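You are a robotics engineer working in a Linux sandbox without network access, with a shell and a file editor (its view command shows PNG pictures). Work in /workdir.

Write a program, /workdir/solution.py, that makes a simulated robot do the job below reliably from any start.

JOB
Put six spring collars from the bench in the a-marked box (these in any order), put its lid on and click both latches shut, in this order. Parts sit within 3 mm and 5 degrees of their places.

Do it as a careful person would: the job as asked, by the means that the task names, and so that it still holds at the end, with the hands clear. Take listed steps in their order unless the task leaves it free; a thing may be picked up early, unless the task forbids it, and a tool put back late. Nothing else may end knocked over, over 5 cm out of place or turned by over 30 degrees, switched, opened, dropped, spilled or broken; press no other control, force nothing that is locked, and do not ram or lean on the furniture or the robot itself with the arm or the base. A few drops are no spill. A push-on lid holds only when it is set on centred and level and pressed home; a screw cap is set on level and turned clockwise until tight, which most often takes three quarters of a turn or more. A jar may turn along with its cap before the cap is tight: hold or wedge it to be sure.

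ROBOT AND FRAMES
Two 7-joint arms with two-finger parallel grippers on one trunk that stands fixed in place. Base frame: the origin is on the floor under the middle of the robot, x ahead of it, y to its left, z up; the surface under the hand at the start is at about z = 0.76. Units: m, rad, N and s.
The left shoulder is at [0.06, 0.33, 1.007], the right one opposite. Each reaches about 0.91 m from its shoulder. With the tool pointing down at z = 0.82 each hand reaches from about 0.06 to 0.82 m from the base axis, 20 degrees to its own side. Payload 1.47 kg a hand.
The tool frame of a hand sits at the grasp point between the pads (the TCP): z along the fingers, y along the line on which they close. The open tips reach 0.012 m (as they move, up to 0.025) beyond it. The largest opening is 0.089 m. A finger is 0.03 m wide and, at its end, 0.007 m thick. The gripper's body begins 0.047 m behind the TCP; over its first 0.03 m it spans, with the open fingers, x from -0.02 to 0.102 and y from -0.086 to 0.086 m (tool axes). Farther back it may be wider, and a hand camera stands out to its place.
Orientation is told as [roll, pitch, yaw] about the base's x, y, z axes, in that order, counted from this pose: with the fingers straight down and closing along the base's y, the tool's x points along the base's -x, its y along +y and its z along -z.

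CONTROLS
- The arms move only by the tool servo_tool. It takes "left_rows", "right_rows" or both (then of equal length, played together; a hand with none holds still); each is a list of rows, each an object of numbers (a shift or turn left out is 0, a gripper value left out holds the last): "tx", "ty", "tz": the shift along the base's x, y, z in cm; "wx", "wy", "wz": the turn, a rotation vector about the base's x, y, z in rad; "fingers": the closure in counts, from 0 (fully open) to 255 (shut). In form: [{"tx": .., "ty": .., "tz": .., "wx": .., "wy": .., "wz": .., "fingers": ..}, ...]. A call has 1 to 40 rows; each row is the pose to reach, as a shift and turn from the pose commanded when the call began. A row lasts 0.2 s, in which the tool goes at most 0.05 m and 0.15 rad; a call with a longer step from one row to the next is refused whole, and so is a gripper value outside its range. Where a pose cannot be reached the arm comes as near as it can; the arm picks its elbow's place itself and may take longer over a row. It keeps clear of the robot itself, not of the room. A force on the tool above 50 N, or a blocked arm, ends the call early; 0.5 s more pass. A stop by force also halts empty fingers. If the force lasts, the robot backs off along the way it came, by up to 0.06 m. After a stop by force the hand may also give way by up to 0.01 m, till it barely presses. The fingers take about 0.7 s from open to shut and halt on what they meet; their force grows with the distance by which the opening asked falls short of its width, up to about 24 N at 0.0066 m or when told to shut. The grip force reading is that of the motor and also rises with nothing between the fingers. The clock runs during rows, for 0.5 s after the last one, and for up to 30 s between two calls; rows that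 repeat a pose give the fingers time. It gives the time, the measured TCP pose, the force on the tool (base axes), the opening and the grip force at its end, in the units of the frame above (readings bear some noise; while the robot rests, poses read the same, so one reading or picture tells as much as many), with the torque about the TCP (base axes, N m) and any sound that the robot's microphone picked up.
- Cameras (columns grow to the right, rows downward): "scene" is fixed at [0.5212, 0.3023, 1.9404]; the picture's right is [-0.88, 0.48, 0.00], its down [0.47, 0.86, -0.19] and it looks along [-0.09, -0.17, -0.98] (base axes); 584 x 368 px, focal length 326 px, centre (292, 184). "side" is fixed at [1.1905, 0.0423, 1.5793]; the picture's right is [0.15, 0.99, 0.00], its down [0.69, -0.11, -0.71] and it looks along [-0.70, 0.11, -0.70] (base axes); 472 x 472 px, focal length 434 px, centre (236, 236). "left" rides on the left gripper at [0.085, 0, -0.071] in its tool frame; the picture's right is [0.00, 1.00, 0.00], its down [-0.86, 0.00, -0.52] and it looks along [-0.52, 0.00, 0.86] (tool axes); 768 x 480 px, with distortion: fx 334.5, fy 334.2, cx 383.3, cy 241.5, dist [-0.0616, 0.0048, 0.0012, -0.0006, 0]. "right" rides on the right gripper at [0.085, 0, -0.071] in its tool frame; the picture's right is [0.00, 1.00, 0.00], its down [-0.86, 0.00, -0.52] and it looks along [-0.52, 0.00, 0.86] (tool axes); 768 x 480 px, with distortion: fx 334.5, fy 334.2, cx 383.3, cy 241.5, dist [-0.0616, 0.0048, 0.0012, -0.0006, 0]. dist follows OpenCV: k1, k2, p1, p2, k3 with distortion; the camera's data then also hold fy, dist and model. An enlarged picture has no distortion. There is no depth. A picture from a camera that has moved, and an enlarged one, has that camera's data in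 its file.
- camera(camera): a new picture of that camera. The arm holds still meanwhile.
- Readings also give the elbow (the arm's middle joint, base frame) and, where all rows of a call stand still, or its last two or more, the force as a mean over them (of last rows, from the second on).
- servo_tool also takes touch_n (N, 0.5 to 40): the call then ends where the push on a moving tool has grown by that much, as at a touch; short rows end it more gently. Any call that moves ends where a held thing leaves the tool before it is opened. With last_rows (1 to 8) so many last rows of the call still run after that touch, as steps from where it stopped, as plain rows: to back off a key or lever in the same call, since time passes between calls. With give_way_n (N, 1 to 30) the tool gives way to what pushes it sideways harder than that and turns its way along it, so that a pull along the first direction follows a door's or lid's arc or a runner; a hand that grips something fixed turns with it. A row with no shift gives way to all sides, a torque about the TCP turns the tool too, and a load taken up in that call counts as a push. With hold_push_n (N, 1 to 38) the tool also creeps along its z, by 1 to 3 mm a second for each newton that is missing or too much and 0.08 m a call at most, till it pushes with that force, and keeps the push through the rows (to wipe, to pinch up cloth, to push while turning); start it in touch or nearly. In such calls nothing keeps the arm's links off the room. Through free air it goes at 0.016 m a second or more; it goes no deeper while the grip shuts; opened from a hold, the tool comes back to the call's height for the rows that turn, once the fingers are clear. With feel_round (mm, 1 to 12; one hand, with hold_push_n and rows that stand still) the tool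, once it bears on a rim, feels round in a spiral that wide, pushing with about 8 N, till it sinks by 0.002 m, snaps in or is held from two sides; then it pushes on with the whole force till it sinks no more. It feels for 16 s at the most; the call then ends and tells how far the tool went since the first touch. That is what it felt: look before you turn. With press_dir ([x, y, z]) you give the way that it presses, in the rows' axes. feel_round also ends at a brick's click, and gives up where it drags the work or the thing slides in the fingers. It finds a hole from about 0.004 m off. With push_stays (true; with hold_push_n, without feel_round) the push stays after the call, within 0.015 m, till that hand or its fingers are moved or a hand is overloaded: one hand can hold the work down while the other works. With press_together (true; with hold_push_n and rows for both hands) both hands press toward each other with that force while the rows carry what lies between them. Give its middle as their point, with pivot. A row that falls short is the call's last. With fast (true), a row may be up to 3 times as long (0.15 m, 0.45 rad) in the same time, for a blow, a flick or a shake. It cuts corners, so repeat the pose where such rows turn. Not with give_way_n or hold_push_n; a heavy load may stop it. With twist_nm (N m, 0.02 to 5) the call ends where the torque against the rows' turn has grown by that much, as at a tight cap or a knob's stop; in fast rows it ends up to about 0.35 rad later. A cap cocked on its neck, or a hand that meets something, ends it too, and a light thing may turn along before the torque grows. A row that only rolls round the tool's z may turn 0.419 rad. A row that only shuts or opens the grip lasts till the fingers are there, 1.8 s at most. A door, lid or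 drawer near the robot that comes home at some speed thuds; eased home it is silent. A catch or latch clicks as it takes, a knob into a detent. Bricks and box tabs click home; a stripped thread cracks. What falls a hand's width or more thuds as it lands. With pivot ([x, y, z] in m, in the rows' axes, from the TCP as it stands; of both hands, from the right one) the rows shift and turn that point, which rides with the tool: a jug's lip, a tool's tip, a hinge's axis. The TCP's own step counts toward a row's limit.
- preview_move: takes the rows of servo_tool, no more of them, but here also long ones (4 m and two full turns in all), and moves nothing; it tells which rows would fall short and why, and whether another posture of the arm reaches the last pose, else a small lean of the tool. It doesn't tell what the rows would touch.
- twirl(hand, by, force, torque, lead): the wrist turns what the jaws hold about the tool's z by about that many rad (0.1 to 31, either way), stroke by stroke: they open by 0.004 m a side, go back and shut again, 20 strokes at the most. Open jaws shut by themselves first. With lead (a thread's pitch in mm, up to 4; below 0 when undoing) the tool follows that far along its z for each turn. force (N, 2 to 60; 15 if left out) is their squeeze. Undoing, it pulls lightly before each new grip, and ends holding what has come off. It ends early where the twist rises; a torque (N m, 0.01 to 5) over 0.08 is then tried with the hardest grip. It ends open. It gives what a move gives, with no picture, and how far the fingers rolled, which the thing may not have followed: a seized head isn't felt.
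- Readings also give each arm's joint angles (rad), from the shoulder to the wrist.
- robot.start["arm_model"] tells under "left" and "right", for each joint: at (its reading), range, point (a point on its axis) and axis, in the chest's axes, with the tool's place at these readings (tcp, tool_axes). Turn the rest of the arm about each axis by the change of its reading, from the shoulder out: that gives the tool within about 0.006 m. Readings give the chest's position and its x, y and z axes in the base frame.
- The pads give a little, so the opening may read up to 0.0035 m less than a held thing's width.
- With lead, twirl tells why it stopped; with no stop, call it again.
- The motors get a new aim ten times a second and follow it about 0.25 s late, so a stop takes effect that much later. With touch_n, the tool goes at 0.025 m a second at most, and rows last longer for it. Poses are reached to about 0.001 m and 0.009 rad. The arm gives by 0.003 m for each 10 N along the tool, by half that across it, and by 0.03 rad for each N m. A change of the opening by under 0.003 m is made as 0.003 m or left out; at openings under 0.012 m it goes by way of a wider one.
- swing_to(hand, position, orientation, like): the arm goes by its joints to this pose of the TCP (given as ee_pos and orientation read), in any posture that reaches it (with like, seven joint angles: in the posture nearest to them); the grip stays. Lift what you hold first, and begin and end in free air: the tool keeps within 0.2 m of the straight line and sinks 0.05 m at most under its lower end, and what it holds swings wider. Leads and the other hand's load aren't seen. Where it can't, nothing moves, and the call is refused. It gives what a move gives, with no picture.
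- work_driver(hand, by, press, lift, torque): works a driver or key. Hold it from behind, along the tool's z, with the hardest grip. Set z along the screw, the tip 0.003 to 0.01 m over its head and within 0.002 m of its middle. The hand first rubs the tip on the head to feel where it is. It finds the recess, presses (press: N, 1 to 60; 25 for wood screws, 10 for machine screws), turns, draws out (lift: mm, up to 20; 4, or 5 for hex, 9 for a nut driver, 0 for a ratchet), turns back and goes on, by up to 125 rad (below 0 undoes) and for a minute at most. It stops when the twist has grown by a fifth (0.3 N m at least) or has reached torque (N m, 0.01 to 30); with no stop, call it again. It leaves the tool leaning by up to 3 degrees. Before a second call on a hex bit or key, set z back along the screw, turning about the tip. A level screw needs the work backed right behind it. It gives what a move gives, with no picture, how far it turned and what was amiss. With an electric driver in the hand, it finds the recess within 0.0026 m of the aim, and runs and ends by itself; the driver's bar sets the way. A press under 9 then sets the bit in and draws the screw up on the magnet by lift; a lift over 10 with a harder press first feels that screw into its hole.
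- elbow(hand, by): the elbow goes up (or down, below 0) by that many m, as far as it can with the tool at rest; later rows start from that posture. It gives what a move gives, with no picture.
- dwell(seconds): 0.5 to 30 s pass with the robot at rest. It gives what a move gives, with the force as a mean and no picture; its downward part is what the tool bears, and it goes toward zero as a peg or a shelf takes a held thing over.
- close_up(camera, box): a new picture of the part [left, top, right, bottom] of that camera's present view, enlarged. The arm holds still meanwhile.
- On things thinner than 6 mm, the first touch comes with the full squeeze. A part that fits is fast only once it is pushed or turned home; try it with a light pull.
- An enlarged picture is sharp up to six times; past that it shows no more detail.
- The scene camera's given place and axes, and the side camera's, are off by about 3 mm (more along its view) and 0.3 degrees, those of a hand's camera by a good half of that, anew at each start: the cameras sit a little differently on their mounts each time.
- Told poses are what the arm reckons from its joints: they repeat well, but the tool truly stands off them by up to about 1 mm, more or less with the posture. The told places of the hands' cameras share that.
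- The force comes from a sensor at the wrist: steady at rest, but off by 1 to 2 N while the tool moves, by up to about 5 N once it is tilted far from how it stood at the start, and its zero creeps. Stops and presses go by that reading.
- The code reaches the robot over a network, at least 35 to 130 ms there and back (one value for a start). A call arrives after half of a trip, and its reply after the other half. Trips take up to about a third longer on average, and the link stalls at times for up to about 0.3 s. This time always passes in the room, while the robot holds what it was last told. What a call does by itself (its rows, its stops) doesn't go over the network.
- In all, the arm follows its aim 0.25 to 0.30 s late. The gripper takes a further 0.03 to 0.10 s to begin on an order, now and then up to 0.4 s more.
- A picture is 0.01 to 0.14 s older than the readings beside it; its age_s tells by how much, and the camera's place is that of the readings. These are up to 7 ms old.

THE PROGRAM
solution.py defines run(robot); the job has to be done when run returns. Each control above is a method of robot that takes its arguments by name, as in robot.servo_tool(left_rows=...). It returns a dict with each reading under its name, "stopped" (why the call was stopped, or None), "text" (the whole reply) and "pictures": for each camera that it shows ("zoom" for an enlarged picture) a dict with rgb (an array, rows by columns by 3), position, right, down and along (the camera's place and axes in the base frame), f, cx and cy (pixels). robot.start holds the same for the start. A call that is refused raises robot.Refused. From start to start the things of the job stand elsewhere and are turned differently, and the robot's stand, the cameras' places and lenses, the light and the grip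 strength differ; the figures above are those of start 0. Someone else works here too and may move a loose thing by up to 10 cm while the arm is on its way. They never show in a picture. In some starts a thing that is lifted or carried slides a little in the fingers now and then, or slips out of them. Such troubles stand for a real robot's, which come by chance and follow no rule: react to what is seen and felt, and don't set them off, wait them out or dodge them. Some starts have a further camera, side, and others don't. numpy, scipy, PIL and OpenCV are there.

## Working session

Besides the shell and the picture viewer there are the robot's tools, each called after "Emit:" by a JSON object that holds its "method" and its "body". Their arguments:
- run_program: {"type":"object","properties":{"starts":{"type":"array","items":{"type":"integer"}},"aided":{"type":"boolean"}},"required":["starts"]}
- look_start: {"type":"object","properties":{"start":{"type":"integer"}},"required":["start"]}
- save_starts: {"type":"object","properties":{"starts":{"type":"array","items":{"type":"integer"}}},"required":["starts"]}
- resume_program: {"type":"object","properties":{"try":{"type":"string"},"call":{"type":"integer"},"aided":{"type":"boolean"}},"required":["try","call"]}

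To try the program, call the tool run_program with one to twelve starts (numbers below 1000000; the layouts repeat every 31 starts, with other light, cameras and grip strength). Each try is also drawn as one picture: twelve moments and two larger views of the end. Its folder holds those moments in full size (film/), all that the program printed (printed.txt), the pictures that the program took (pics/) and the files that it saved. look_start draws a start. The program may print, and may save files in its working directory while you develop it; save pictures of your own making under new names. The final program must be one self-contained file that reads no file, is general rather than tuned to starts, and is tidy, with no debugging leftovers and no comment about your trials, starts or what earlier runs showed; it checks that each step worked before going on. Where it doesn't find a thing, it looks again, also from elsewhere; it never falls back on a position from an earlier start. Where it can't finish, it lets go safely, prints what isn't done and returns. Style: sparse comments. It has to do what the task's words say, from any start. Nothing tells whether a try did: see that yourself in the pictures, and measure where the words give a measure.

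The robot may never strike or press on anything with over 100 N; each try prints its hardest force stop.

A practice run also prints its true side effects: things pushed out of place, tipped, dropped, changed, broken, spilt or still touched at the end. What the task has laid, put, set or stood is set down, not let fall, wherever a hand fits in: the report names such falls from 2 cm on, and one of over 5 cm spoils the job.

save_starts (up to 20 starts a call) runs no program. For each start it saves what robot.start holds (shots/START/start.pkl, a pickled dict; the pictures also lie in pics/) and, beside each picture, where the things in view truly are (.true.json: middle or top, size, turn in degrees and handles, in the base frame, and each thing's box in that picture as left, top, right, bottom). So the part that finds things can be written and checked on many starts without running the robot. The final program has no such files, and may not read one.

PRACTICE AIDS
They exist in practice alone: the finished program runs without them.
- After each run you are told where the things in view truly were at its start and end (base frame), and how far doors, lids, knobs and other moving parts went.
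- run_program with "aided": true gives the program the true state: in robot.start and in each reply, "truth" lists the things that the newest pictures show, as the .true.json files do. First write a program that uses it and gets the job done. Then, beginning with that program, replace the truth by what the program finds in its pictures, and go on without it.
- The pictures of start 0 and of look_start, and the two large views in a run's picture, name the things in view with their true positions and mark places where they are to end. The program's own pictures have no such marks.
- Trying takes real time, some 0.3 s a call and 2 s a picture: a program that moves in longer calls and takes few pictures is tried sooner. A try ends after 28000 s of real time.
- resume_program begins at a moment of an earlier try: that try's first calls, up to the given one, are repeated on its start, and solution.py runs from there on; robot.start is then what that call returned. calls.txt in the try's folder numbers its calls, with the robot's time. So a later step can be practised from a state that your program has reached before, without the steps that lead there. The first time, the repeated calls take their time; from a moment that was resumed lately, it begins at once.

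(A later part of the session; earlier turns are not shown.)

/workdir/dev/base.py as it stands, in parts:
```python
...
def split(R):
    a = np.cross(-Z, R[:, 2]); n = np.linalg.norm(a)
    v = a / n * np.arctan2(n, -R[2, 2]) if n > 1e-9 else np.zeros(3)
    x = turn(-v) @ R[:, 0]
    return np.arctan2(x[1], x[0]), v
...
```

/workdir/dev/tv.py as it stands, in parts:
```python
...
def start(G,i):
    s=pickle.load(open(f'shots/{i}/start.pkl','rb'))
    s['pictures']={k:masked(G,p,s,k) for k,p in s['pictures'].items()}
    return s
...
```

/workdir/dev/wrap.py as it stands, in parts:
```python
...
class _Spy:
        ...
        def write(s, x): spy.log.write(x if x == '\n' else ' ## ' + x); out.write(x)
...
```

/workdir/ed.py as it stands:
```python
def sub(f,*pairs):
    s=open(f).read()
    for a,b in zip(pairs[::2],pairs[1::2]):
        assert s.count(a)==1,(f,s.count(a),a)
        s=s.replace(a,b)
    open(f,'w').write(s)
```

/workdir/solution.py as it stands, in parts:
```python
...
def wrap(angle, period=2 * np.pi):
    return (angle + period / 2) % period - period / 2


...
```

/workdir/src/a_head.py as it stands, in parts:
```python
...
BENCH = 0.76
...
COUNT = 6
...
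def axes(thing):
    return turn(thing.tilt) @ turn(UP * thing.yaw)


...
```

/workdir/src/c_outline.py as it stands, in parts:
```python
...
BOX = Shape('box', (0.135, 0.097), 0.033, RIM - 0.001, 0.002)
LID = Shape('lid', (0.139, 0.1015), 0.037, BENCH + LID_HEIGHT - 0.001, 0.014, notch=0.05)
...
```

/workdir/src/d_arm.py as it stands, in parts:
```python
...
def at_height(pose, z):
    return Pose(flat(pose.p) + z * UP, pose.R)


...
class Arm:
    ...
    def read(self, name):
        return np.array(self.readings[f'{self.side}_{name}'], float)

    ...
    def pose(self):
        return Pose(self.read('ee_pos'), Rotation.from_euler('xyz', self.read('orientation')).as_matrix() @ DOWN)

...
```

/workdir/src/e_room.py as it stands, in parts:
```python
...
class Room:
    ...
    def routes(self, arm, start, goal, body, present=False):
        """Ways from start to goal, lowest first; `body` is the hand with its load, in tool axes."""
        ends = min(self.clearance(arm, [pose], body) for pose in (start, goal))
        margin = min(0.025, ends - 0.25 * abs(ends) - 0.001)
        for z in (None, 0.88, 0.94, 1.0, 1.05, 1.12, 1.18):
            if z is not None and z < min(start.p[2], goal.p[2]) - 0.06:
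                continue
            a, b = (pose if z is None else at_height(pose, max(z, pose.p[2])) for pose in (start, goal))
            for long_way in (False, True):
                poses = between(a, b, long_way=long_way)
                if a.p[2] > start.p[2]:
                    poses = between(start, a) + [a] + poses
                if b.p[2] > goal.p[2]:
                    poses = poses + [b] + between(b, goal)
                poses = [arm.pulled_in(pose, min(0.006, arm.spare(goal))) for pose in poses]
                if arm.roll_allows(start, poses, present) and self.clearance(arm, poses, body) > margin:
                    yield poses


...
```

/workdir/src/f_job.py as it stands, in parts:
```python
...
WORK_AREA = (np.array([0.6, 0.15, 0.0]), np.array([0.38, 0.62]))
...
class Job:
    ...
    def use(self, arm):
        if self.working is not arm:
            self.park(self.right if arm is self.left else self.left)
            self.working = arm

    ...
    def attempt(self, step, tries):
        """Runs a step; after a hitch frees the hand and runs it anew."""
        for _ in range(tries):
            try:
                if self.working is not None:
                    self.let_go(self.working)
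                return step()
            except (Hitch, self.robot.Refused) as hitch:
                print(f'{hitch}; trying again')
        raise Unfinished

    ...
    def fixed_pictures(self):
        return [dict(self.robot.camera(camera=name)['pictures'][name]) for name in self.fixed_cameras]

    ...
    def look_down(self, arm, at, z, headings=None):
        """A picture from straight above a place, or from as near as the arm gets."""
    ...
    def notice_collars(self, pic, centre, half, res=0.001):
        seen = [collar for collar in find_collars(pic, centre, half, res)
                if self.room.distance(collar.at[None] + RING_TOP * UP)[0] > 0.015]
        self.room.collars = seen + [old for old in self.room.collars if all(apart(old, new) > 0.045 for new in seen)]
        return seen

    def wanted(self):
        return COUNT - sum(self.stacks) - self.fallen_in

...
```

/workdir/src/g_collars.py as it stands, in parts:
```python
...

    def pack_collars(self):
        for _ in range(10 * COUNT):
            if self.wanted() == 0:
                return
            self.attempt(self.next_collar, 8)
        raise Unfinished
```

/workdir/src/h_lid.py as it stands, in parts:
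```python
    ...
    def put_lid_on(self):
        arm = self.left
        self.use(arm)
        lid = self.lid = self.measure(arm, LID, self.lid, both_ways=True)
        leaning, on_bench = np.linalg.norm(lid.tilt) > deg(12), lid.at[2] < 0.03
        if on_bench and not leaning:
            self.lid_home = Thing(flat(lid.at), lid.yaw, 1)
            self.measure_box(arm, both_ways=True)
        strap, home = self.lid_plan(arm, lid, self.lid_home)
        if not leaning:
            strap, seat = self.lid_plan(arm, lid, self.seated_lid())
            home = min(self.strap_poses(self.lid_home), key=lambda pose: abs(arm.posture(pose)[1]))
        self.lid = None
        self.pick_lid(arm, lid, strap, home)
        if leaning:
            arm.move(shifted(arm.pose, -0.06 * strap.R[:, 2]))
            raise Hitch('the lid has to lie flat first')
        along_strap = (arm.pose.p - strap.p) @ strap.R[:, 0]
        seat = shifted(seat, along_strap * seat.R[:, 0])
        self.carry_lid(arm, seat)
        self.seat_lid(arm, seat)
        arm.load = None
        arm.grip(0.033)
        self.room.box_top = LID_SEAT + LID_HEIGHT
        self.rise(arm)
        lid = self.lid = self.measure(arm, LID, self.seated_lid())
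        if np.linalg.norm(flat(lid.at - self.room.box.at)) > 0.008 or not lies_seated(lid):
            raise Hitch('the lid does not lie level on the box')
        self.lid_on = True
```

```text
start 26: the program ran to its end; ended at 400 s after 218 calls; force stops 0; side effects: none; picture: runs/041_start26/film.png
truly, at the start (base frame, m): spring collar middle [0.567, -0.12, 0.771], turned -12.0 degrees; A-marked box top [0.475, 0.19, 0.763], turned 102.0 degrees; spring collar middle [0.401, -0.165, 0.771], turned 3.0 degrees; spring collar middle [0.407, -0.287, 0.771], turned 11.0 degrees; spring collar middle [0.661, -0.288, 0.771], turned 7.0 degrees; spring collar middle [0.389, -0.054, 0.771], turned 2.0 degrees; spring collar middle [0.697, -0.161, 0.771], turned -93.0 degrees; A-marked box middle [0.475, 0.19, 0.848], turned 102.0 degrees; A-marked box lid middle [0.561, 0.498, 0.768], turned -170.0 degrees; A-marked box front latch middle [0.504, 0.052, 0.911], turned to 165.0 degrees (shut 0.0, open 165.0); grey latch tongue middle [0.506, 0.043, 0.904], turned to 0.0 degrees (shut 0.0, open 20.0); A-marked box rear latch middle [0.446, 0.328, 0.911], turned to 165.0 degrees (shut 0.0, open 165.0); grey latch tongue middle [0.444, 0.337, 0.904], turned to 0.0 degrees (shut 0.0, open 20.0); collar grip middle [0.382, -0.18, 0.775], turned to -0.0 degrees (shut 0.0, open 40.0); collar grip middle [0.37, -0.069, 0.775], turned to -0.0 degrees (shut 0.0, open 40.0); collar grip middle [0.39, -0.305, 0.775], turned to -0.0 degrees (shut 0.0, open 40.0)
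truly, at the end (base frame, m): spring collar middle [0.493, 0.154, 0.774], turned 101.0 degrees; spring collar middle [0.458, 0.225, 0.774], turned -78.0 degrees; spring collar middle [0.489, 0.151, 0.795], turned 104.0 degrees; spring collar middle [0.458, 0.224, 0.795], turned -77.0 degrees; spring collar middle [0.492, 0.146, 0.815], turned 100.0 degrees; spring collar middle [0.46, 0.218, 0.816], turned -79.0 degrees; A-marked box middle [0.479, 0.188, 0.848], turned 103.0 degrees; A-marked box lid middle [0.481, 0.188, 0.933], turned 103.0 degrees; grey latch tongue middle [0.45, 0.316, 0.943], turned to -0.0 degrees (shut 0.0, open 20.0); A-marked box rear latch middle [0.448, 0.323, 0.933], turned to -0.0 degrees (shut 0.0, open 165.0); grey strap end middle [0.472, 0.228, 0.937], turned to 0.0 degrees (shut 0.0, open 33.0); red gym shorts middle [0.452, 0.766, 0.79], its own corners (two of the hem, then the upper outer ends) [[0.408, 0.653, 0.785], [0.381, 0.768, 0.761], [0.528, 0.802, 0.762], [0.428, 0.632, 0.767]], the middle of its top edge [0.575, 0.731, 0.776], 19% lying open
truly, parts that move: A-marked box front latch turns from 0 (shut) to 165 (open) degrees: 165 at the start, -0 to 165 on the way, -0 at the end; grey latch tongue turns from 0 (shut) to 20 (open) degrees: 0 at the start, 0 to 0 on the way, 0 at the end; A-marked box rear latch turns from 0 (shut) to 165 (open) degrees: 165 at the start, -0 to 165 on the way, -0 at the end; grey latch tongue turns from 0 (shut) to 20 (open) degrees: 0 at the start, 0 to 0 on the way, 0 at the end; collar grip turns from 0 (shut) to 40 (open) degrees: -0 at the start, -0 to -0 on the way, -0 at the end; collar grip turns from 0 (shut) to 40 (open) degrees: -0 at the start, -0 to -0 on the way, -0 at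 the end; collar grip turns from 0 (shut) to 40 (open) degrees: -0 at the start, -0 to -0 on the way, -0 at the end; collar grip turns from 0 (shut) to 40 (open) degrees: -0 at the start, -0 to -0 on the way, -0 at the end
lid level first -1.7
lid level -2.1
flick left 0 0.0 60.0
pinch left gap 0.0272 climb 1.9 True
flick left 1 -30.0 60.0
pinch left gap 0.0275 climb 2.0 True
Done.

start 27: the program ran to its end; ended at 405 s after 216 calls; force stops 0; side effects: none; picture: runs/041_start27/film.png
truly, at the start (base frame, m): spring collar middle [0.724, -0.142, 0.771], turned -59.0 degrees; A-marked box top [0.458, 0.138, 0.763], turned -77.0 degrees; spring collar middle [0.41, -0.11, 0.771], turned 0.0 degrees; spring collar middle [0.569, -0.21, 0.771], turned -1.0 degrees; spring collar middle [0.735, -0.334, 0.771], turned -8.0 degrees; spring collar middle [0.408, -0.213, 0.771], turned -3.0 degrees; spring collar middle [0.478, -0.342, 0.771], turned -4.0 degrees; A-marked box middle [0.458, 0.138, 0.848], turned -77.0 degrees; A-marked box lid middle [0.544, 0.449, 0.768], turned 3.0 degrees; A-marked box front latch middle [0.426, 0.275, 0.911], turned to 165.0 degrees (shut 0.0, open 165.0); A-marked box rear latch middle [0.49, 0.001, 0.911], turned to 165.0 degrees (shut 0.0, open 165.0); grey latch tongue middle [0.424, 0.284, 0.904], turned to 0.0 degrees (shut 0.0, open 20.0); grey latch tongue middle [0.492, -0.009, 0.904], turned to 0.0 degrees (shut 0.0, open 20.0); collar grip middle [0.388, -0.226, 0.775], turned to -0.0 degrees (shut 0.0, open 40.0); collar grip middle [0.39, -0.124, 0.775], turned to -0.0 degrees (shut 0.0, open 40.0); collar grip middle [0.549, -0.224, 0.775], turned to -0.0 degrees (shut 0.0, open 40.0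)
truly, at the end (base frame, m): spring collar middle [0.478, 0.097, 0.774], turned 106.0 degrees; spring collar middle [0.442, 0.176, 0.774], turned -76.0 degrees; spring collar middle [0.478, 0.099, 0.795], turned 104.0 degrees; spring collar middle [0.442, 0.177, 0.795], turned -75.0 degrees; spring collar middle [0.479, 0.096, 0.815], turned 111.0 degrees; spring collar middle [0.443, 0.174, 0.816], turned -76.0 degrees; A-marked box middle [0.46, 0.137, 0.848], turned -77.0 degrees; A-marked box lid middle [0.461, 0.137, 0.933], turned -77.0 degrees; A-marked box front latch middle [0.428, 0.272, 0.933], turned to -0.0 degrees (shut 0.0, open 165.0); grey latch tongue middle [0.43, 0.264, 0.943], turned to -0.0 degrees (shut 0.0, open 20.0); red gym shorts middle [0.452, 0.716, 0.79], its own corners (two of the hem, then the upper outer ends) [[0.408, 0.603, 0.785], [0.381, 0.718, 0.761], [0.528, 0.752, 0.762], [0.428, 0.582, 0.767]], the middle of its top edge [0.575, 0.681, 0.776], 19% lying open
truly, parts that move: A-marked box front latch turns from 0 (shut) to 165 (open) degrees: 165 at the start, -0 to 165 on the way, -0 at the end; A-marked box rear latch turns from 0 (shut) to 165 (open) degrees: 165 at the start, -0 to 165 on the way, -0 at the end; grey latch tongue turns from 0 (shut) to 20 (open) degrees: 0 at the start, 0 to 0 on the way, 0 at the end; grey latch tongue turns from 0 (shut) to 20 (open) degrees: 0 at the start, 0 to 0 on the way, 0 at the end; collar grip turns from 0 (shut) to 40 (open) degrees: -0 at the start, -0 to -0 on the way, -0 at the end; collar grip turns from 0 (shut) to 40 (open) degrees: -0 at the start, -0 to -0 on the way, -0 at the end; collar grip turns from 0 (shut) to 40 (open) degrees: -0 at the start, -0 to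 -0 on the way, -0 at the end; collar grip turns from 0 (shut) to 40 (open) degrees: -0 at the start, -0 to 0.1 on the way, -0 at the end
lid level first -1.8
lid level -2.3
flick left 0 -15.0 60.0
pinch left gap 0.0272 climb 2.1 True
flick left 1 -45.0 60.0
pinch left gap 0.0268 climb 2.7 True
Done.

start 28: the program ran to its end; ended at 495 s after 282 calls; force stops 0; side effects: none; picture: runs/041_start28/film.png
truly, at the start (base frame, m): spring collar middle [0.77, -0.169, 0.771], turned -94.0 degrees; A-marked box top [0.599, 0.112, 0.763], turned 133.0 degrees; spring collar middle [0.442, -0.287, 0.771], turned -2.0 degrees; spring collar middle [0.46, -0.16, 0.771], turned 0.0 degrees; spring collar middle [0.721, -0.386, 0.771], turned -30.0 degrees; spring collar middle [0.44, -0.4, 0.771], turned -13.0 degrees; spring collar middle [0.591, -0.256, 0.771], turned -3.0 degrees; A-marked box middle [0.599, 0.112, 0.848], turned 133.0 degrees; A-marked box lid middle [0.553, 0.418, 0.768], turned 3.0 degrees; A-marked box rear latch middle [0.503, 0.215, 0.911], turned to 165.0 degrees (shut 0.0, open 165.0); grey latch tongue middle [0.497, 0.222, 0.904], turned to 0.0 degrees (shut 0.0, open 20.0); collar grip middle [0.422, -0.3, 0.775], turned to -0.0 degrees (shut 0.0, open 40.0); A-marked box front latch middle [0.694, 0.009, 0.911], turned to 165.0 degrees (shut 0.0, open 165.0); collar grip middle [0.44, -0.174, 0.775], turned to -0.0 degrees (shut 0.0, open 40.0); grey latch tongue middle [0.701, 0.002, 0.904], turned to 0.0 degrees (shut 0.0, open 20.0); collar grip middle [0.418, -0.409, 0.775], turned to -0.0 degrees (shut 0.0, open 40.0)
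truly, at the end (base frame, m): spring collar middle [0.633, 0.091, 0.774], turned 132.0 degrees; A-marked box top [0.601, 0.111, 0.763], turned 132.0 degrees; spring collar middle [0.57, 0.133, 0.774], turned -47.0 degrees; spring collar middle [0.632, 0.088, 0.795], turned 132.0 degrees; spring collar middle [0.569, 0.133, 0.795], turned -46.0 degrees; spring collar middle [0.635, 0.089, 0.815], turned 136.0 degrees; spring collar middle [0.563, 0.133, 0.815], turned -50.0 degrees; A-marked box middle [0.601, 0.111, 0.848], turned 132.0 degrees; A-marked box lid middle [0.601, 0.112, 0.933], turned -48.0 degrees; red gym shorts middle [0.502, 0.666, 0.79], its own corners (two of the hem, then the upper outer ends) [[0.458, 0.553, 0.785], [0.431, 0.668, 0.761], [0.578, 0.702, 0.762], [0.478, 0.532, 0.767]], the middle of its top edge [0.625, 0.631, 0.776], 19% lying open
truly, parts that move: A-marked box rear latch turns from 0 (shut) to 165 (open) degrees: 165 at the start, -0 to 165 on the way, -0 at the end; grey latch tongue turns from 0 (shut) to 20 (open) degrees: 0 at the start, 0 to 0 on the way, 0 at the end; collar grip turns from 0 (shut) to 40 (open) degrees: -0 at the start, -0 to -0 on the way, -0 at the end; A-marked box front latch turns from 0 (shut) to 165 (open) degrees: 165 at the start, -0 to 165 on the way, -0 at the end; collar grip turns from 0 (shut) to 40 (open) degrees: -0 at the start, -0 to -0 on the way, -0 at the end; grey latch tongue turns from 0 (shut) to 20 (open) degrees: 0 at the start, 0 to 0 on the way, 0 at the end; collar grip turns from 0 (shut) to 40 (open) degrees: -0 at the start, -0 to -0 on the way, -0 at the end; collar grip turns from 0 (shut) to 40 (open) degrees: -0 at the start, -0 to -0 on the way, -0 at the end
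lid level first -1.5
lid level -2.0
flick left 0 -30.0 60.0
pinch left gap 0.0272 climb 2.1 True
flick right 1 -30.0 60.0
pinch right gap 0.0264 climb 3.7 True
Done.

start 29: the program ran to its end; ended at 405 s after 221 calls; force stops 0; side effects: none; picture: runs/041_start29/film.png
truly, at the start (base frame, m): spring collar middle [0.36, -0.16, 0.771], turned 0.0 degrees; A-marked box top [0.456, 0.114, 0.763], turned 137.0 degrees; spring collar middle [0.667, -0.205, 0.771], turned -83.0 degrees; spring collar middle [0.36, -0.254, 0.771], turned -12.0 degrees; spring collar middle [0.521, -0.233, 0.771], turned -5.0 degrees; spring collar middle [0.373, -0.376, 0.771], turned 15.0 degrees; spring collar middle [0.643, -0.38, 0.771], turned 12.0 degrees; A-marked box middle [0.456, 0.114, 0.848], turned 137.0 degrees; A-marked box lid middle [0.437, 0.416, 0.768], turned 1.0 degrees; A-marked box rear latch middle [0.353, 0.21, 0.911], turned to 165.0 degrees (shut 0.0, open 165.0); grey latch tongue middle [0.346, 0.216, 0.904], turned to 0.0 degrees (shut 0.0, open 20.0); collar grip middle [0.338, -0.264, 0.775], turned to -0.0 degrees (shut 0.0, open 40.0); A-marked box front latch middle [0.559, 0.018, 0.911], turned to 165.0 degrees (shut 0.0, open 165.0); collar grip middle [0.34, -0.174, 0.775], turned to -0.0 degrees (shut 0.0, open 40.0); grey latch tongue middle [0.566, 0.012, 0.904], turned to 0.0 degrees (shut 0.0, open 20.0); collar grip middle [0.5, -0.246, 0.775], turned to -0.0 degrees (shut 0.0, open 40.0)
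truly, at the end (base frame, m): spring collar middle [0.495, 0.09, 0.774], turned 140.0 degrees; spring collar middle [0.418, 0.131, 0.774], turned -42.0 degrees; spring collar middle [0.497, 0.094, 0.795], turned 135.0 degrees; spring collar middle [0.42, 0.136, 0.795], turned -40.0 degrees; spring collar middle [0.493, 0.092, 0.815], turned 139.0 degrees; spring collar middle [0.422, 0.13, 0.815], turned -44.0 degrees; A-marked box middle [0.457, 0.114, 0.848], turned 137.0 degrees; A-marked box lid middle [0.458, 0.115, 0.933], turned -43.0 degrees; red gym shorts middle [0.402, 0.666, 0.79], its own corners (two of the hem, then the upper outer ends) [[0.358, 0.554, 0.785], [0.331, 0.668, 0.761], [0.478, 0.702, 0.762], [0.378, 0.532, 0.767]], the middle of its top edge [0.525, 0.631, 0.776], 19% lying open; A-marked box rear latch middle [0.356, 0.209, 0.933], turned to -0.0 degrees (shut 0.0, open 165.0); grey latch tongue middle [0.361, 0.204, 0.943], turned to -0.0 degrees (shut 0.0, open 20.0)
truly, parts that move: A-marked box rear latch turns from 0 (shut) to 165 (open) degrees: 165 at the start, -0 to 165 on the way, -0 at the end; grey latch tongue turns from 0 (shut) to 20 (open) degrees: 0 at the start, 0 to 0 on the way, 0 at the end; collar grip turns from 0 (shut) to 40 (open) degrees: -0 at the start, -0 to -0 on the way, -0 at the end; A-marked box front latch turns from 0 (shut) to 165 (open) degrees: 165 at the start, -0 to 165 on the way, -0 at the end; collar grip turns from 0 (shut) to 40 (open) degrees: -0 at the start, -0 to -0 on the way, -0 at the end; grey latch tongue turns from 0 (shut) to 20 (open) degrees: 0 at the start, 0 to 0 on the way, 0 at the end; collar grip turns from 0 (shut) to 40 (open) degrees: -0 at the start, -0 to -0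 on the way, -0 at the end; collar grip turns from 0 (shut) to 40 (open) degrees: -0 at the start, -0 to 0.1 on the way, -0 at the end
lid level first -1.7
lid level -2.2
flick left 0 -63.0 60.0
pinch left gap 0.0273 climb 2.3 True
flick right 1 -15.0 60.0
pinch right gap 0.0267 climb 3.2 True
Done.

start 50: the program ran to its end; ended at 470 s after 258 calls; force stops 1, the hardest at 50 N; side effects: none; picture: runs/041_start50/film.png
truly, at the start (base frame, m): spring collar middle [0.709, -0.008, 0.771], turned -76.0 degrees; A-marked box top [0.534, 0.289, 0.763], turned 145.0 degrees; spring collar middle [0.472, -0.184, 0.771], turned 4.0 degrees; spring collar middle [0.563, 0.04, 0.771], turned -20.0 degrees; spring collar middle [0.399, 0.044, 0.771], turned 3.0 degrees; spring collar middle [0.401, -0.055, 0.771], turned -9.0 degrees; spring collar middle [0.692, -0.17, 0.771], turned 12.0 degrees; A-marked box middle [0.534, 0.289, 0.848], turned 145.0 degrees; A-marked box lid middle [0.477, 0.585, 0.768], turned -4.0 degrees; A-marked box rear latch middle [0.418, 0.369, 0.911], turned to 165.0 degrees (shut 0.0, open 165.0); grey latch tongue middle [0.41, 0.374, 0.904], turned to 0.0 degrees (shut 0.0, open 20.0); collar grip middle [0.379, -0.066, 0.775], turned to -0.0 degrees (shut 0.0, open 40.0); collar grip middle [0.38, 0.029, 0.775], turned to -0.0 degrees (shut 0.0, open 40.0); collar grip middle [0.454, -0.2, 0.775], turned to -0.0 degrees (shut 0.0, open 40.0); collar grip middle [0.54, 0.033, 0.775], turned to -0.0 degrees (shut 0.0, open 40.0); A-marked box front latch middle [0.65, 0.209, 0.911], turned to 165.0 degrees (shut 0.0, open 165.0)
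truly, at the end (base frame, m): spring collar middle [0.579, 0.27, 0.795], turned 145.0 degrees; spring collar middle [0.494, 0.305, 0.795], turned -27.0 degrees; spring collar middle [0.574, 0.268, 0.815], turned 149.0 degrees; spring collar middle [0.488, 0.305, 0.815], turned -32.0 degrees; A-marked box middle [0.535, 0.289, 0.848], turned 145.0 degrees; A-marked box lid middle [0.536, 0.289, 0.933], turned -35.0 degrees; grey latch tongue middle [0.428, 0.364, 0.943], turned to -0.0 degrees (shut 0.0, open 20.0); grey strap end middle [0.502, 0.312, 0.937], turned to 0.0 degrees (shut 0.0, open 33.0); A-marked box lid handle middle [0.536, 0.289, 0.937], slid to -0.0 (shut 0.0, open 0.022)
truly, parts that move: A-marked box rear latch turns from 0 (shut) to 165 (open) degrees: 165 at the start, -0 to 165 on the way, -0 at the end; grey latch tongue turns from 0 (shut) to 20 (open) degrees: 0 at the start, 0 to 1.4 on the way, -0 at the end; collar grip turns from 0 (shut) to 40 (open) degrees: -0 at the start, -0 to -0 on the way, -0 at the end; collar grip turns from 0 (shut) to 40 (open) degrees: -0 at the start, -0 to -0 on the way, -0 at the end; collar grip turns from 0 (shut) to 40 (open) degrees: -0 at the start, -0 to -0 on the way, -0 at the end; collar grip turns from 0 (shut) to 40 (open) degrees: -0 at the start, -0 to -0 on the way, -0 at the end; A-marked box front latch turns from 0 (shut) to 165 (open) degrees: 165 at the start, -0 to 165 on the way, -0 at the end; grey latch tongue turns from 0 (shut) to 20 (open) degrees: 0 at the start, 0 to 0 on the way, 0 at the end
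no clear way for the left hand; trying again
no clear way for the left hand; trying again
lid level first -2.1
lid level -2.7
flick left 0 -45.0 60.0
pinch left gap 0.0272 climb 2.3 True
flick right 1 -45.0 60.0
pinch left gap 0.0267 climb 2.2 True
Done.
```

```bash
cd /workdir; grep -n -B8 -A8 "STOP" runs/041_start50/log.txt | cut -c1-420; echo; grep -n -B8 -A8 "came down on" runs/041_start13/log.txt | cut -c1-220; echo;  grep -n -B5 -A8 "slipped" runs/041_start24/log.txt | cut -c1-220; grep -l STOP runs/0[34]*/log.txt
```

```text
26-25 54.7 go<pick_collar<pack l 21 [0.3874, -0.0058, 0.9998] F [0.4, -0.2, 0.1] gap 0.03 q 1.5 0.1 -0.8 1.8 0.2 1.4 0.7 ez 1.29   
27-26 57.3 go<pick_collar<pack l 9 [0.3657, -0.0319, 0.8387] F [-0.1, -0.1, -0.2] gap 0.03 q 1.4 0.4 -0.7 2.0 0.4 1.1 0.4 ez 1.26   
28-27 57.3 picture<pick_collar<pack left
29-28 58.4 rise<let_go l 1 [0.3655, -0.0321, 0.8452] F [0.0, 0.0, -0.3] gap 0.03 q 1.4 0.4 -0.7 2.0 0.4 1.1 0.4 ez 1.27   
30-30 59.7 go<pick_collar<pack l 2 [0.3744, -0.035, 0.8384] F [0.0, 0.1, 0.1] gap 0.03 q 1.4 0.4 -0.7 2.0 0.4 1.1 0.4 ez 1.26   
31-31 59.7 picture<pick_collar<pack left
32-32 61.3 pick_collar<pack l 3 [0.3744, -0.0341, 0.8197] F [0.0, -0.2, 0.1] gap 0.03 q 1.4 0.4 -0.6 2.0 0.4 1.0 0.3 ez 1.25   
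33-33 63.6 touch<pick_collar<pack l 8 [0.3757, -0.0344, 0.7913] F [0.0, 0.3, -0.1] gap 0.03 q 1.4 0.5 -0.6 2.0 0.5 1.0 0.3 ez 1.24   
34:34 64.5 grip<pick_collar<pack l 1 [0.3761, -0.0341, 0.7918] F [0.7, 0.6, 0.8] gap 0.0099 q 1.4 0.5 -0.6 2.0 0.5 1.0 0.3 ez 1.24 STOP stopped in row 1 (left hand): the force on the tool passed its limit at 50 N (the readings are from after the stop); the commanded pose is now the measured one ['stops so far: 1, the hardest at 50 N'] 
35-      truth ('C', 0.404, -0.052, 0.771, -3.0, 0)
36-35 65.8 pick_collar<pack l 3 [0.3751, -0.0336, 0.84] F [0.1, 0.2, -0.9] gap 0.0099 q 1.4 0.4 -0.6 2.0 0.4 1.1 0.3 ez 1.26  ['stops so far: 1, the hardest at 50 N'] 
37-      truth ('C', 0.404, -0.051, 0.819, -3.0, 1)
38-36 65.8 picture<held_collar<pick_collar<pack left
39-38 70.6 go<come_over_box<pack l 18 [0.4779, 0.3323, 0.9969] F [0.1, 0.0, -0.9] gap 0.0099 q 1.2 -0.1 -1.0 2.0 -0.2 1.4 -0.5 ez 1.30  ['stops so far: 1, the hardest at 50 N'] 
40-      truth ('C', 0.492, 0.304, 0.975, -35.0, 2)
41-39 70.6 picture<come_over_box<pack left
42-40 71.6 pack l 1 [0.4771, 0.333, 0.9921] F [0.0, -0.1, -0.9] gap 0.0099 q 1.2 -0.1 -1.0 2.0 -0.2 1.4 -0.5 ez 1.30  ['stops so far: 1, the hardest at 50 N'] 

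102-86 156.8 grip<release_collar<pack r 1 [0.5964, 0.1226, 0.8182] F [0.0, 0.3, 0.1] gap 0.0221 q 0.4 0.9 0.4 1.2 -0.2 1.0 2.2 ez 1.14   
103-      truth ('C', 0.582, 0.089, 0.795, -87.0, 1)
104-87 158.0 release_collar<pack r 3 [0.5964, 0.1234, 0.8486] F [0.2, 0.7, 0.0] gap 0.0221 q 0.4 0.9 0.4 1.2 -0.2 1.0 2.2 ez 1.15   
105-88 160.6 rise<release_collar<pack r 10 [0.5964, 0.123, 0.9963] F [0.3, 0.4, -0.3] gap 0.0221 q 0.5 0.9 0.4 0.8 -0.1 1.4 2.2 ez 1.16   
106-90 166.3 go<pick_collar<relay r 22 [0.7639, -0.1625, 0.8594] F [-0.3, 0.5, 0.3] gap 0.03 q -0.1 0.9 0.6 1.2 -0.5 0.9 0.2 ez 1.16   
107-91 166.3 picture<pick_collar<relay right
108-92 167.9 pick_collar<relay r 4 [0.8035, -0.1461, 0.82] F [0.2, 0.0, 0.9] gap 0.03 q 0.0 1.1 0.5 0.9 -0.5 1.0 0.2 ez 1.09   
109-93 169.6 touch<pick_collar<relay r 8 [0.8038, -0.1462, 0.8091] F [-0.7, 0.3, 1.3] gap 0.03 q 0.0 1.1 0.5 0.9 -0.5 0.9 0.2 ez 1.08 TOUCH  
110: ## the fingers came down on something; trying again
111-94 170.8 rise<let_go r 3 [0.8036, -0.1466, 0.8449] F [-0.1, 0.6, 0.5] gap 0.03 q 0.0 1.1 0.5 0.9 -0.5 1.0 0.2 ez 1.10   
112-95 170.8 fixed_pictures<search_collars scene
113-96 170.8 fixed_pictures<search_collars side
114-98 174.6 go<look_down<search_collars r 12 [0.5153, -0.1903, 1.0656] F [0.3, 0.6, 1.5] gap 0.03 q -0.4 -0.5 0.6 2.3 0.5 0.7 -0.3 ez 1.29   
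115-99 174.6 picture<look_down<search_collars right
116-101 178.4 go<pick_collar<relay r 11 [0.7681, -0.1758, 0.857] F [0.3, 0.7, 0.4] gap 0.03 q -0.2 0.9 0.6 1.2 -0.4 0.9 -0.1 ez 1.15   
117-102 178.4 picture<pick_collar<relay right
118-103 180.0 pick_collar<relay r 4 [0.7837, -0.1019, 0.822] F [0.0, 0.4, 0.9] gap 0.03 q 0.0 1.1 0.5 1.0 -0.5 0.9 -0.1 ez 1.10   

188-165 286.9 grip<pick_lid<put_lid_on l 1 [0.5116, 0.5428, 0.794] F [-0.3, 0.4, 2.1] gap 0.0314 q -0.8 0.4 0.3 2.1 -0.2 0.7 -0.5 ez 1.26   
189-166 288.4 press<pick_lid<put_lid_on l 5 [0.5126, 0.5439, 0.7921] F [-2.3, -0.1, 10.0] gap 0.032 q -0.8 0.4 0.3 2.1 -0.2 0.7 -0.5 ez 1.26   
190-167 289.8 grip<pick_lid<put_lid_on l 1 [0.5125, 0.5428, 0.7925] F [-3.5, -1.1, 11.6] gap 0.0267 q -0.8 0.4 0.3 2.1 -0.2 0.7 -0.5 ez 1.26   
191-168 295.7 carry_lid<put_lid_on l 28 [0.5419, 0.2644, 0.9945] F [-0.2, -0.3, -0.1] gap 0.0 q -0.4 0.0 0.5 1.9 -0.0 1.2 1.5 ez 1.30 STOP stopped in row 27 (left hand): the held thing left the tool; the commanded pose i
192-      truth ('LID', 0.535, 0.321, 0.943, 76.0, 2)
193: ## the lid slipped from the fingers; trying again
194-169 295.7 fixed_pictures<search_outline<measure<put_lid_on scene
195-170 295.7 fixed_pictures<search_outline<measure<put_lid_on side
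196-172 298.4 go<look_down<search_fallen_lid<search_outline<measure<put_lid_on l 6 [0.5345, 0.2856, 1.1654] F [1.1, 0.5, 0.7] gap 0.0 q -0.2 0.2 0.6 1.4 -0.6 1.8 1.9 ez 1.29   
197-173 298.4 picture<look_down<search_fallen_lid<search_outline<measure<put_lid_on left
198-175 300.1 go<look_down<measure<put_lid_on l 4 [0.5351, 0.2853, 1.0579] F [1.0, 0.6, 0.4] gap 0.0 q -0.2 0.1 0.6 1.7 -0.6 1.6 2.0 ez 1.29   
199-176 300.1 picture<look_down<measure<put_lid_on left
200-178 304.8 go<look_down<measure<put_lid_on l 20 [0.5357, 0.3442, 1.0586] F [-0.1, 0.4, -0.2] gap 0.0 q -0.5 0.0 0.3 1.8 0.3 1.4 -1.2 ez 1.30   
201-179 306.8 go<look_down<measure<put_lid_on l 7 [0.5367, 0.3578, 1.0595] F [-0.2, -0.2, -0.2] gap 0.0 q -0.5 0.1 0.2 1.7 0.5 1.5 -2.0 ez 1.29   
runs/038_start11/log.txt
runs/038_start30/log.txt
runs/039_start45/log.txt
runs/041_start24/log.txt
runs/041_start50/log.txt
```

```bash
cd /workdir && cat > dev/t_moved.py <<'E'
import re,glob,sys,numpy as np
for d in sorted(sum((glob.glob(p) for p in sys.argv[1:]),[])):
    L=open(d+'/log.txt').read().split('\n')
    tup=lambda l:[eval(m) for m in re.findall(r"\('(?:C|BOX|LID)'[^)]*\)",l)]
    known=tup(L[0]); prev=''
    for l in L[1:]:
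        if 'truth' not in l:
            if re.match(r'\d',l): prev=l
            continue
        for t in tup(l):
            if t[3]>0.78 and t[0]!='BOX': continue
            dist=min([np.hypot(t[1]-k[1],t[2]-k[2]) for k in known if k[0]==t[0]] or [9])
            if dist>0.012:
                if not any(w in prev for w in('set_down','release_collar','drag_box')): print(d[5:],t,round(dist,3),prev[:70])
            known.append(t)
E
python dev/t_moved.py 'runs/03[789]_*' 'runs/041_*' 'runs/01[1267]_*' 'runs/020_*' | head -50; grep -h "trying again" runs/03[789]_*/log.txt runs/041_*/log.txt | sort | uniq -c
```

```text
011_start0 ('C', 0.472, 0.235, 0.777, 34.0, 3) 0.205 18 37.5 pack l 14 [0.4367, 0.2316, 0.7976] F [-0.2, -0.3, -0.7] gap 0.
011_start0 ('C', 0.534, 0.301, 0.775, -148.0, 0) 0.09 34 70.3 pack l 14 [0.5697, 0.303, 0.7946] F [-0.3, 0.2, -1.3] gap 0.01
011_start0 ('C', 0.404, 0.024, 0.774, -47.0, 2) 0.016 98 194.4 relay r 8 [0.384, 0.0649, 0.791] F [-0.1, -0.4, -0.8] gap 0.0
011_start2 ('C', 0.677, 0.339, 0.775, -73.0, 0) 0.337 18 39.0 pack l 14 [0.6839, 0.3754, 0.7957] F [-0.2, -0.4, -0.8] gap 0.
011_start2 ('C', 0.717, 0.265, 0.777, 110.0, 2) 0.084 38 74.5 pack l 14 [0.7108, 0.2312, 0.7988] F [-0.9, -0.4, -1.2] gap 0.
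011_start2 ('C', 0.521, 0.068, 0.775, -3.0, 4) 0.027 70 132.8 relay r 7 [0.4761, 0.0841, 0.7932] F [-0.3, -0.1, -0.8] gap 0
012_start1 ('C', 0.561, 0.096, 0.774, -31.0, 0) 0.277 18 38.0 pack l 14 [0.544, 0.1268, 0.7968] F [0.1, 0.2, 0.5] gap 0.0101
012_start1 ('C', 0.638, 0.075, 0.776, 151.0, 1) 0.08 38 75.7 pack r 14 [0.6606, 0.0421, 0.7981] F [-0.4, -0.3, -1.1] gap 0.
012_start13 ('C', 0.582, 0.089, 0.774, -87.0, 0) 0.253 18 38.6 pack l 14 [0.597, 0.1283, 0.7953] F [-0.6, 0.6, 0.0] gap 0.010
012_start13 ('C', 0.604, 0.014, 0.775, 94.0, 1) 0.078 37 74.7 pack r 14 [0.5884, -0.0189, 0.7962] F [0.0, -0.4, -1.4] gap 0.
012_start13 ('C', 0.484, -0.175, 0.774, -46.0, 3) 0.051 108 194.8 relay r 8 [0.4343, -0.1421, 0.7916] F [0.0, 0.1, 1.1] gap 0.
012_start2 ('C', 0.677, 0.339, 0.777, -72.0, 3) 0.337 18 39.2 pack l 14 [0.6834, 0.3754, 0.7967] F [-0.6, -0.5, 0.3] gap 0.0
012_start2 ('C', 0.719, 0.267, 0.775, 108.0, 0) 0.083 38 75.6 pack l 14 [0.7116, 0.2311, 0.7955] F [-0.3, -0.2, -0.9] gap 0.
012_start2 ('C', 0.522, 0.066, 0.776, -5.0, 5) 0.025 71 136.5 relay r 7 [0.4777, 0.0837, 0.7942] F [-0.2, 0.1, -1.1] gap 0.
012_start2 ('C', 0.673, 0.038, 0.773, -2.0, 3) 0.088 100 178.8 relay r 8 [0.6314, 0.0553, 0.7907] F [-0.4, 0.2, 0.3] gap 0.
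012_start5 ('C', 0.676, 0.277, 0.775, -71.0, 1) 0.3 19 40.0 pack l 14 [0.6817, 0.314, 0.7964] F [0.8, 0.4, 0.3] gap 0.0099
012_start5 ('C', 0.725, 0.203, 0.777, 112.0, 3) 0.089 35 72.8 pack l 14 [0.7205, 0.1701, 0.7969] F [-0.1, -0.5, -0.3] gap 0.
012_start5 ('C', 0.551, 0.002, 0.773, -1.0, 3) 0.022 51 97.5 relay r 7 [0.5206, 0.0191, 0.7911] F [-0.3, 0.4, -0.3] gap 0.0
012_start5 ('C', 0.543, -0.115, 0.774, -46.0, 3) 0.017 65 115.3 relay r 8 [0.5236, -0.074, 0.7929] F [0.0, 0.3, -0.8] gap 0.0
016_start2 ('LID', 0.595, 0.641, 0.768, 12.0, 0) 0.032 23 33.4  l 8 [0.6003, 0.6544, 1.0004] F [-0.2, 0.0, 0.5] gap 0.0 q 0.1
017_start2 ('LID', 0.555, 0.626, 0.768, 3.0, 0) 0.034 24 43.7 shuttle l 22 [0.5818, 0.6119, 0.9242] F [0.2, -0.4, 0.0] gap 0
017_start2 ('LID', 0.493, 0.66, 0.774, 15.0, 4) 0.071 45 69.6 shuttle l 22 [0.5003, 0.6534, 0.9297] F [-0.5, 0.2, -0.4] gap 
017_start3 ('LID', 0.475, 0.502, 0.77, 6.0, 1) 0.07 20 31.0 shuttle l 22 [0.4825, 0.4938, 0.9299] F [-0.1, 0.3, 0.1] gap 0
017_start64 ('LID', 0.547, 0.63, 0.768, 4.0, 0) 0.043 20 32.1 shuttle l 22 [0.5266, 0.6393, 0.9295] F [0.3, 0.2, 0.2] gap 0.
020_start2 ('LID', 0.618, 0.597, 0.768, -2.0, 0) 0.032 63 152.3  l 36 [0.5485, 0.6008, 0.8309] F [-0.1, -0.1, -0.5] gap 0.0 q
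038_start30 ('LID', 0.597, 0.335, 0.768, -2.0, 0) 0.074 140 271.6 carry_lid<put_lid_on l 17 [0.591, 0.3009, 0.9936] F [-0.1, 1
     12  ## no clear way for the left hand; trying again
      2  ## no hand gets at the latch; trying again
      1  ## the box is not where it should be; trying again
      8  ## the box was not found; trying again
      1  ## the fingers came down on something; trying again
      4  ## the latch did not click; trying again
      6  ## the lid did not drop into its seat; trying again
      1  ## the lid has to lie flat first; trying again
      4  ## the lid slipped from the fingers; trying again
      4  ## the lid was not found; trying again
```

```bash
cd /workdir && cp -r src /tmp/src_041 && python - <<'E'
from ed import sub
import re
sub('src/e_room.py', '''        """Ways from start to goal, lowest first; `body` is the hand with its load, in tool axes."""
''', '''        """Ways from start to goal: up, across and down, or else straight. `body` is the hand and load in tool axes."""
''', """        for z in (None, 0.88, 0.94, 1.0, 1.05, 1.12, 1.18):
            if z is not None and z < min(start.p[2], goal.p[2]) - 0.06:
                continue
            a, b = (pose if z is None else at_height(pose, max(z, pose.p[2])) for pose in (start, goal))
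""", """        level = min(max(start.p[2], goal.p[2]), 1.0)
        for z in (level, *(z for z in (0.88, 0.94, 1.0, 1.05, 1.12, 1.18) if z > level + 0.01), BENCH):
            a, b = (at_height(pose, max(z, pose.p[2])) for pose in (start, goal))
""", """                if a.p[2] > start.p[2]:
""", """                if a.p[2] > start.p[2] + 0.002:
""", """                if b.p[2] > goal.p[2]:
""", """                if b.p[2] > goal.p[2] + 0.002:
""")
sub('src/f_job.py', "except (Hitch, self.robot.Refused) as hitch:", "except (Hitch, ValueError, self.robot.Refused) as hitch:")
sub('src/g_collars.py', """    def pack_collars(self):
        for _ in range(10 * COUNT):
            if self.wanted() == 0:
                return
""", """    def recount(self):
        \"\"\"Looks whether a collar that counts as packed is on the bench after all.\"\"\"
        self.room.collars = []
        for pic in self.fixed_pictures():
            self.notice_collars(pic, *WORK_AREA)
        suspects, self.room.collars = self.room.collars, []
        for suspect in suspects:
            arm = min((self.left, self.right), key=lambda arm: np.linalg.norm(suspect.at - arm.shoulder))
            self.use(arm)
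            self.notice_collars(self.look_down(arm, suspect.at, 1.05), suspect.at, (0.12, 0.12))
        for _ in self.room.collars:
            if self.fallen_in:
                self.fallen_in, self.lost_over_box = self.fallen_in - 1, self.lost_over_box - 1
            else:
                self.stacks[np.argmax(self.stacks)] -= 1

    def pack_collars(self):
        for _ in range(10 * COUNT):
            if self.wanted() == 0:
                self.attempt(self.recount, 3)
            if self.wanted() == 0:
                return
""")
sub('src/h_lid.py', "        if on_bench and not leaning:\n", "        if self.lid_home is None or (on_bench and not leaning):\n")
for f in ('src/h_lid.py','src/i_latch.py'):
    s=open(f).read(); s=re.sub(r" *print\('(lid level|flick|pinch|turn box).*\n","",s); open(f,'w').write(s)
E
grep -n "print" src/*.py; cat build.sh; cat dev/t_plan.py | head -40
```

```text
src/f_job.py:117:                print(f'{hitch}; trying again')
src/z_run.py:8:            print('A hand could not be parked.')
src/z_run.py:14:        print('Not done: ' + '; '.join(missing) + '.' if missing else 'Done.')
#!/bin/sh
# build.sh [dev] [extra files]: joins the parts into solution.py
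cd /workdir
cat src/[a-z]_*.py > solution.py
if [ "$1" = dev ]; then shift; cat "$@" dev/wrap.py >> solution.py; fi
python3 -c "import ast;ast.parse(open('solution.py').read())" && wc -l solution.py
from tv import *
G=code(*sorted(glob.glob('src/[a-z]_*.py'))); globals().update(G)
class Fake: pass
for i in map(int,sys.argv[1:]) if sys.argv[1:] else range(31):
    r=Fake(); r.start=pickle.load(open(f'shots/{i}/start.pkl','rb')); j=Job(r); T=truth(i)
    b=[t for t in T if t['name']=='A-marked box'][0]
    j.room.box=Thing(flat(b['centre']),np.radians(b['yaw']),1)
    j.room.collars=[Thing(*ring_of(t),1) for t in T if t['name']=='spring collar']; j.places=[c.at for c in j.room.collars]
    j.working=j.left; out=[]; t0=time.time(); worst=0
    try:
      while j.wanted() and len(out)<20:
        t1=time.time(); act,arm,c,g,w=j.choose(); worst=max(worst,time.time()-t1); j.working=arm; j.room.collars=j.others(c)
        if act==j.pack: j.stacks[w]+=1; out.append(f'{arm.side[0].upper()}{w}'+('' if g.twist==0 else '*'))
        else: j.room.collars.append(w); out.append(f'{arm.side[0]}{np.degrees(g.lean):.0f}')
    except Hitch as h: out.append('FAIL '+str([c.at.round(2) for c in j.room.collars]))
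    print(i,' '.join(out),'t %.1f worst %.1f'%(time.time()-t0,worst),flush=True)
```

```bash
cd /workdir && python - <<'E'
from ed import sub
sub('src/g_collars.py', """            self.use(arm)
            self.notice_collars(self.look_down(arm, suspect.at, 1.05), suspect.at, (0.12, 0.12))
""", """            with suppress(Hitch):
                self.use(arm)
                self.notice_collars(self.look_down(arm, suspect.at, 1.05), suspect.at, (0.12, 0.12))
""")
E
nproc; (for k in 0 1 2 3; do python dev/t_plan.py $(seq $k 4 30) > /tmp/plan$k.txt 2>&1 & done; wait); cat /tmp/plan?.txt | sort -n
```

```text
2
0 L0 L1 L0 L1 L0* r0 L1 t 0.7 worst 0.4
1 L0 L1* R0* R1* R0* R1* t 0.2 worst 0.0
2 L0 L1 L0 r0 r33 r0 L1 L0 L1 t 1.5 worst 0.4
3 L0 L1 L0* R0 r0 r0 L1 L1 t 0.9 worst 0.3
4 L0 L1* L0* R1 R0 R1 t 0.2 worst 0.0
5 L0 L1 r0 r0 L0 L1 r33 r0 L0 L1 t 2.4 worst 0.8
6 L0 L1 L0 r0 r15 r0 L1* L0 L1 t 1.5 worst 0.4
7 L0 L1 L0 L1 r0 r0 L0 L1 t 1.4 worst 0.4
8 L0 L1 L0 L1* r0 r0 L0 L1 t 1.1 worst 0.4
9 L0 L1 L0 R1 R0 R1 t 0.1 worst 0.0
10 L0* L1 L0 R1 R0 R1 t 0.1 worst 0.0
11 L0 L1 L0 L1 r0 r0 L0 L1 t 1.1 worst 0.4
12 L0 L1 L0* R1 R0* R1 t 0.1 worst 0.0
13 R0 R1 R0 r0 R1 r15 R0 r0 R1 t 1.3 worst 0.4
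14 L0 L1 L0 L1 r15 r0 L0 L1 t 1.1 worst 0.3
15 L0* L1 L0* L1 r0 r0 L0* L1 t 1.2 worst 0.4
16 L0 L1 L0 L1 r0 r0 L0 L1 t 1.0 worst 0.3
17 L0 L1 r0 r0 r0 L0* L1 L0 r0 L1* t 2.5 worst 0.8
18 L0 L1 L0 L1* r15 r0 L0 L1 t 0.5 worst 0.2
19 L0 L1 L0 L1 r0 r0 L0 L1 t 0.9 worst 0.3
20 L0* L1 R1* R1* r0 r0 L0 L0 t 1.2 worst 0.4
21 L0 L1 L0* R1 R0 R1 t 0.2 worst 0.1
22 L0* L1 L0 L1 R0 R1 t 0.1 worst 0.0
23 L0 L1 R1 R1 r0 r0 L0 L0 t 1.2 worst 0.5
24 L0 L1 L0 L1 r0 r0 L0 L1 t 1.1 worst 0.4
25 L0 L1 L0 L1 r0 r0 L0 L1 t 0.7 worst 0.3
26 L0 L1 L0 L1 R0 R1* t 0.1 worst 0.0
27 L0* L1 R0 R1 R0 R1 t 0.2 worst 0.0
28 L0 L1* r0 r0 r0 L0 L1 L0* r0 L1 t 1.9 worst 0.5
29 L0 L1 R0 R1 R0 R1 t 0.1 worst 0.0
30 L0* L1 L0* R1 R0 R1 t 0.2 worst 0.0
```

```bash
cd /workdir && cat > build.sh <<'E'
#!/bin/sh
# build.sh [dev] [extra files]: joins the parts into solution.py
cd /workdir
cat src/[a-z]_*.py | python3 -c "import re,sys; sys.stdout.write(re.sub(r'\n{4,}', '\n\n\n', sys.stdin.read()))" > solution.py
if [ "$1" = dev ]; then shift; cat "$@" dev/wrap.py >> solution.py; fi
python3 -c "import ast;ast.parse(open('solution.py').read())" && wc -l solution.py
E
./build.sh; python -m pyflakes solution.py 2>&1 | head; awk 'length>120{print FILENAME": "FNR": "length}' src/*.py; python - <<'E'
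import ast,re
s=open('/workdir/solution.py').read(); t=ast.parse(s)
names=set()
for n in ast.walk(t):
    if isinstance(n,(ast.FunctionDef,ast.ClassDef)): names.add(n.name)
    if isinstance(n,ast.Name) and isinstance(n.ctx,ast.Store): names.add(n.id)
    if isinstance(n,ast.Attribute) and isinstance(n.ctx,ast.Store): names.add(n.attr)
    if isinstance(n,ast.arg): names.add(n.arg)
print([n for n in sorted(names) if len(re.findall(r'\b%s\b'%n,s))<2])
E
```

```text
1409 solution.py
python3.13: No module named pyflakes
src/c_outline.py: 109: 130
src/d_arm.py: 118: 124
src/f_job.py: 96: 122
src/g_collars.py: 9: 131
src/g_collars.py: 46: 127
src/i_latch.py: 24: 121
src/i_latch.py: 50: 127
src/i_latch.py: 58: 132
src/i_latch.py: 115: 129
[]
```

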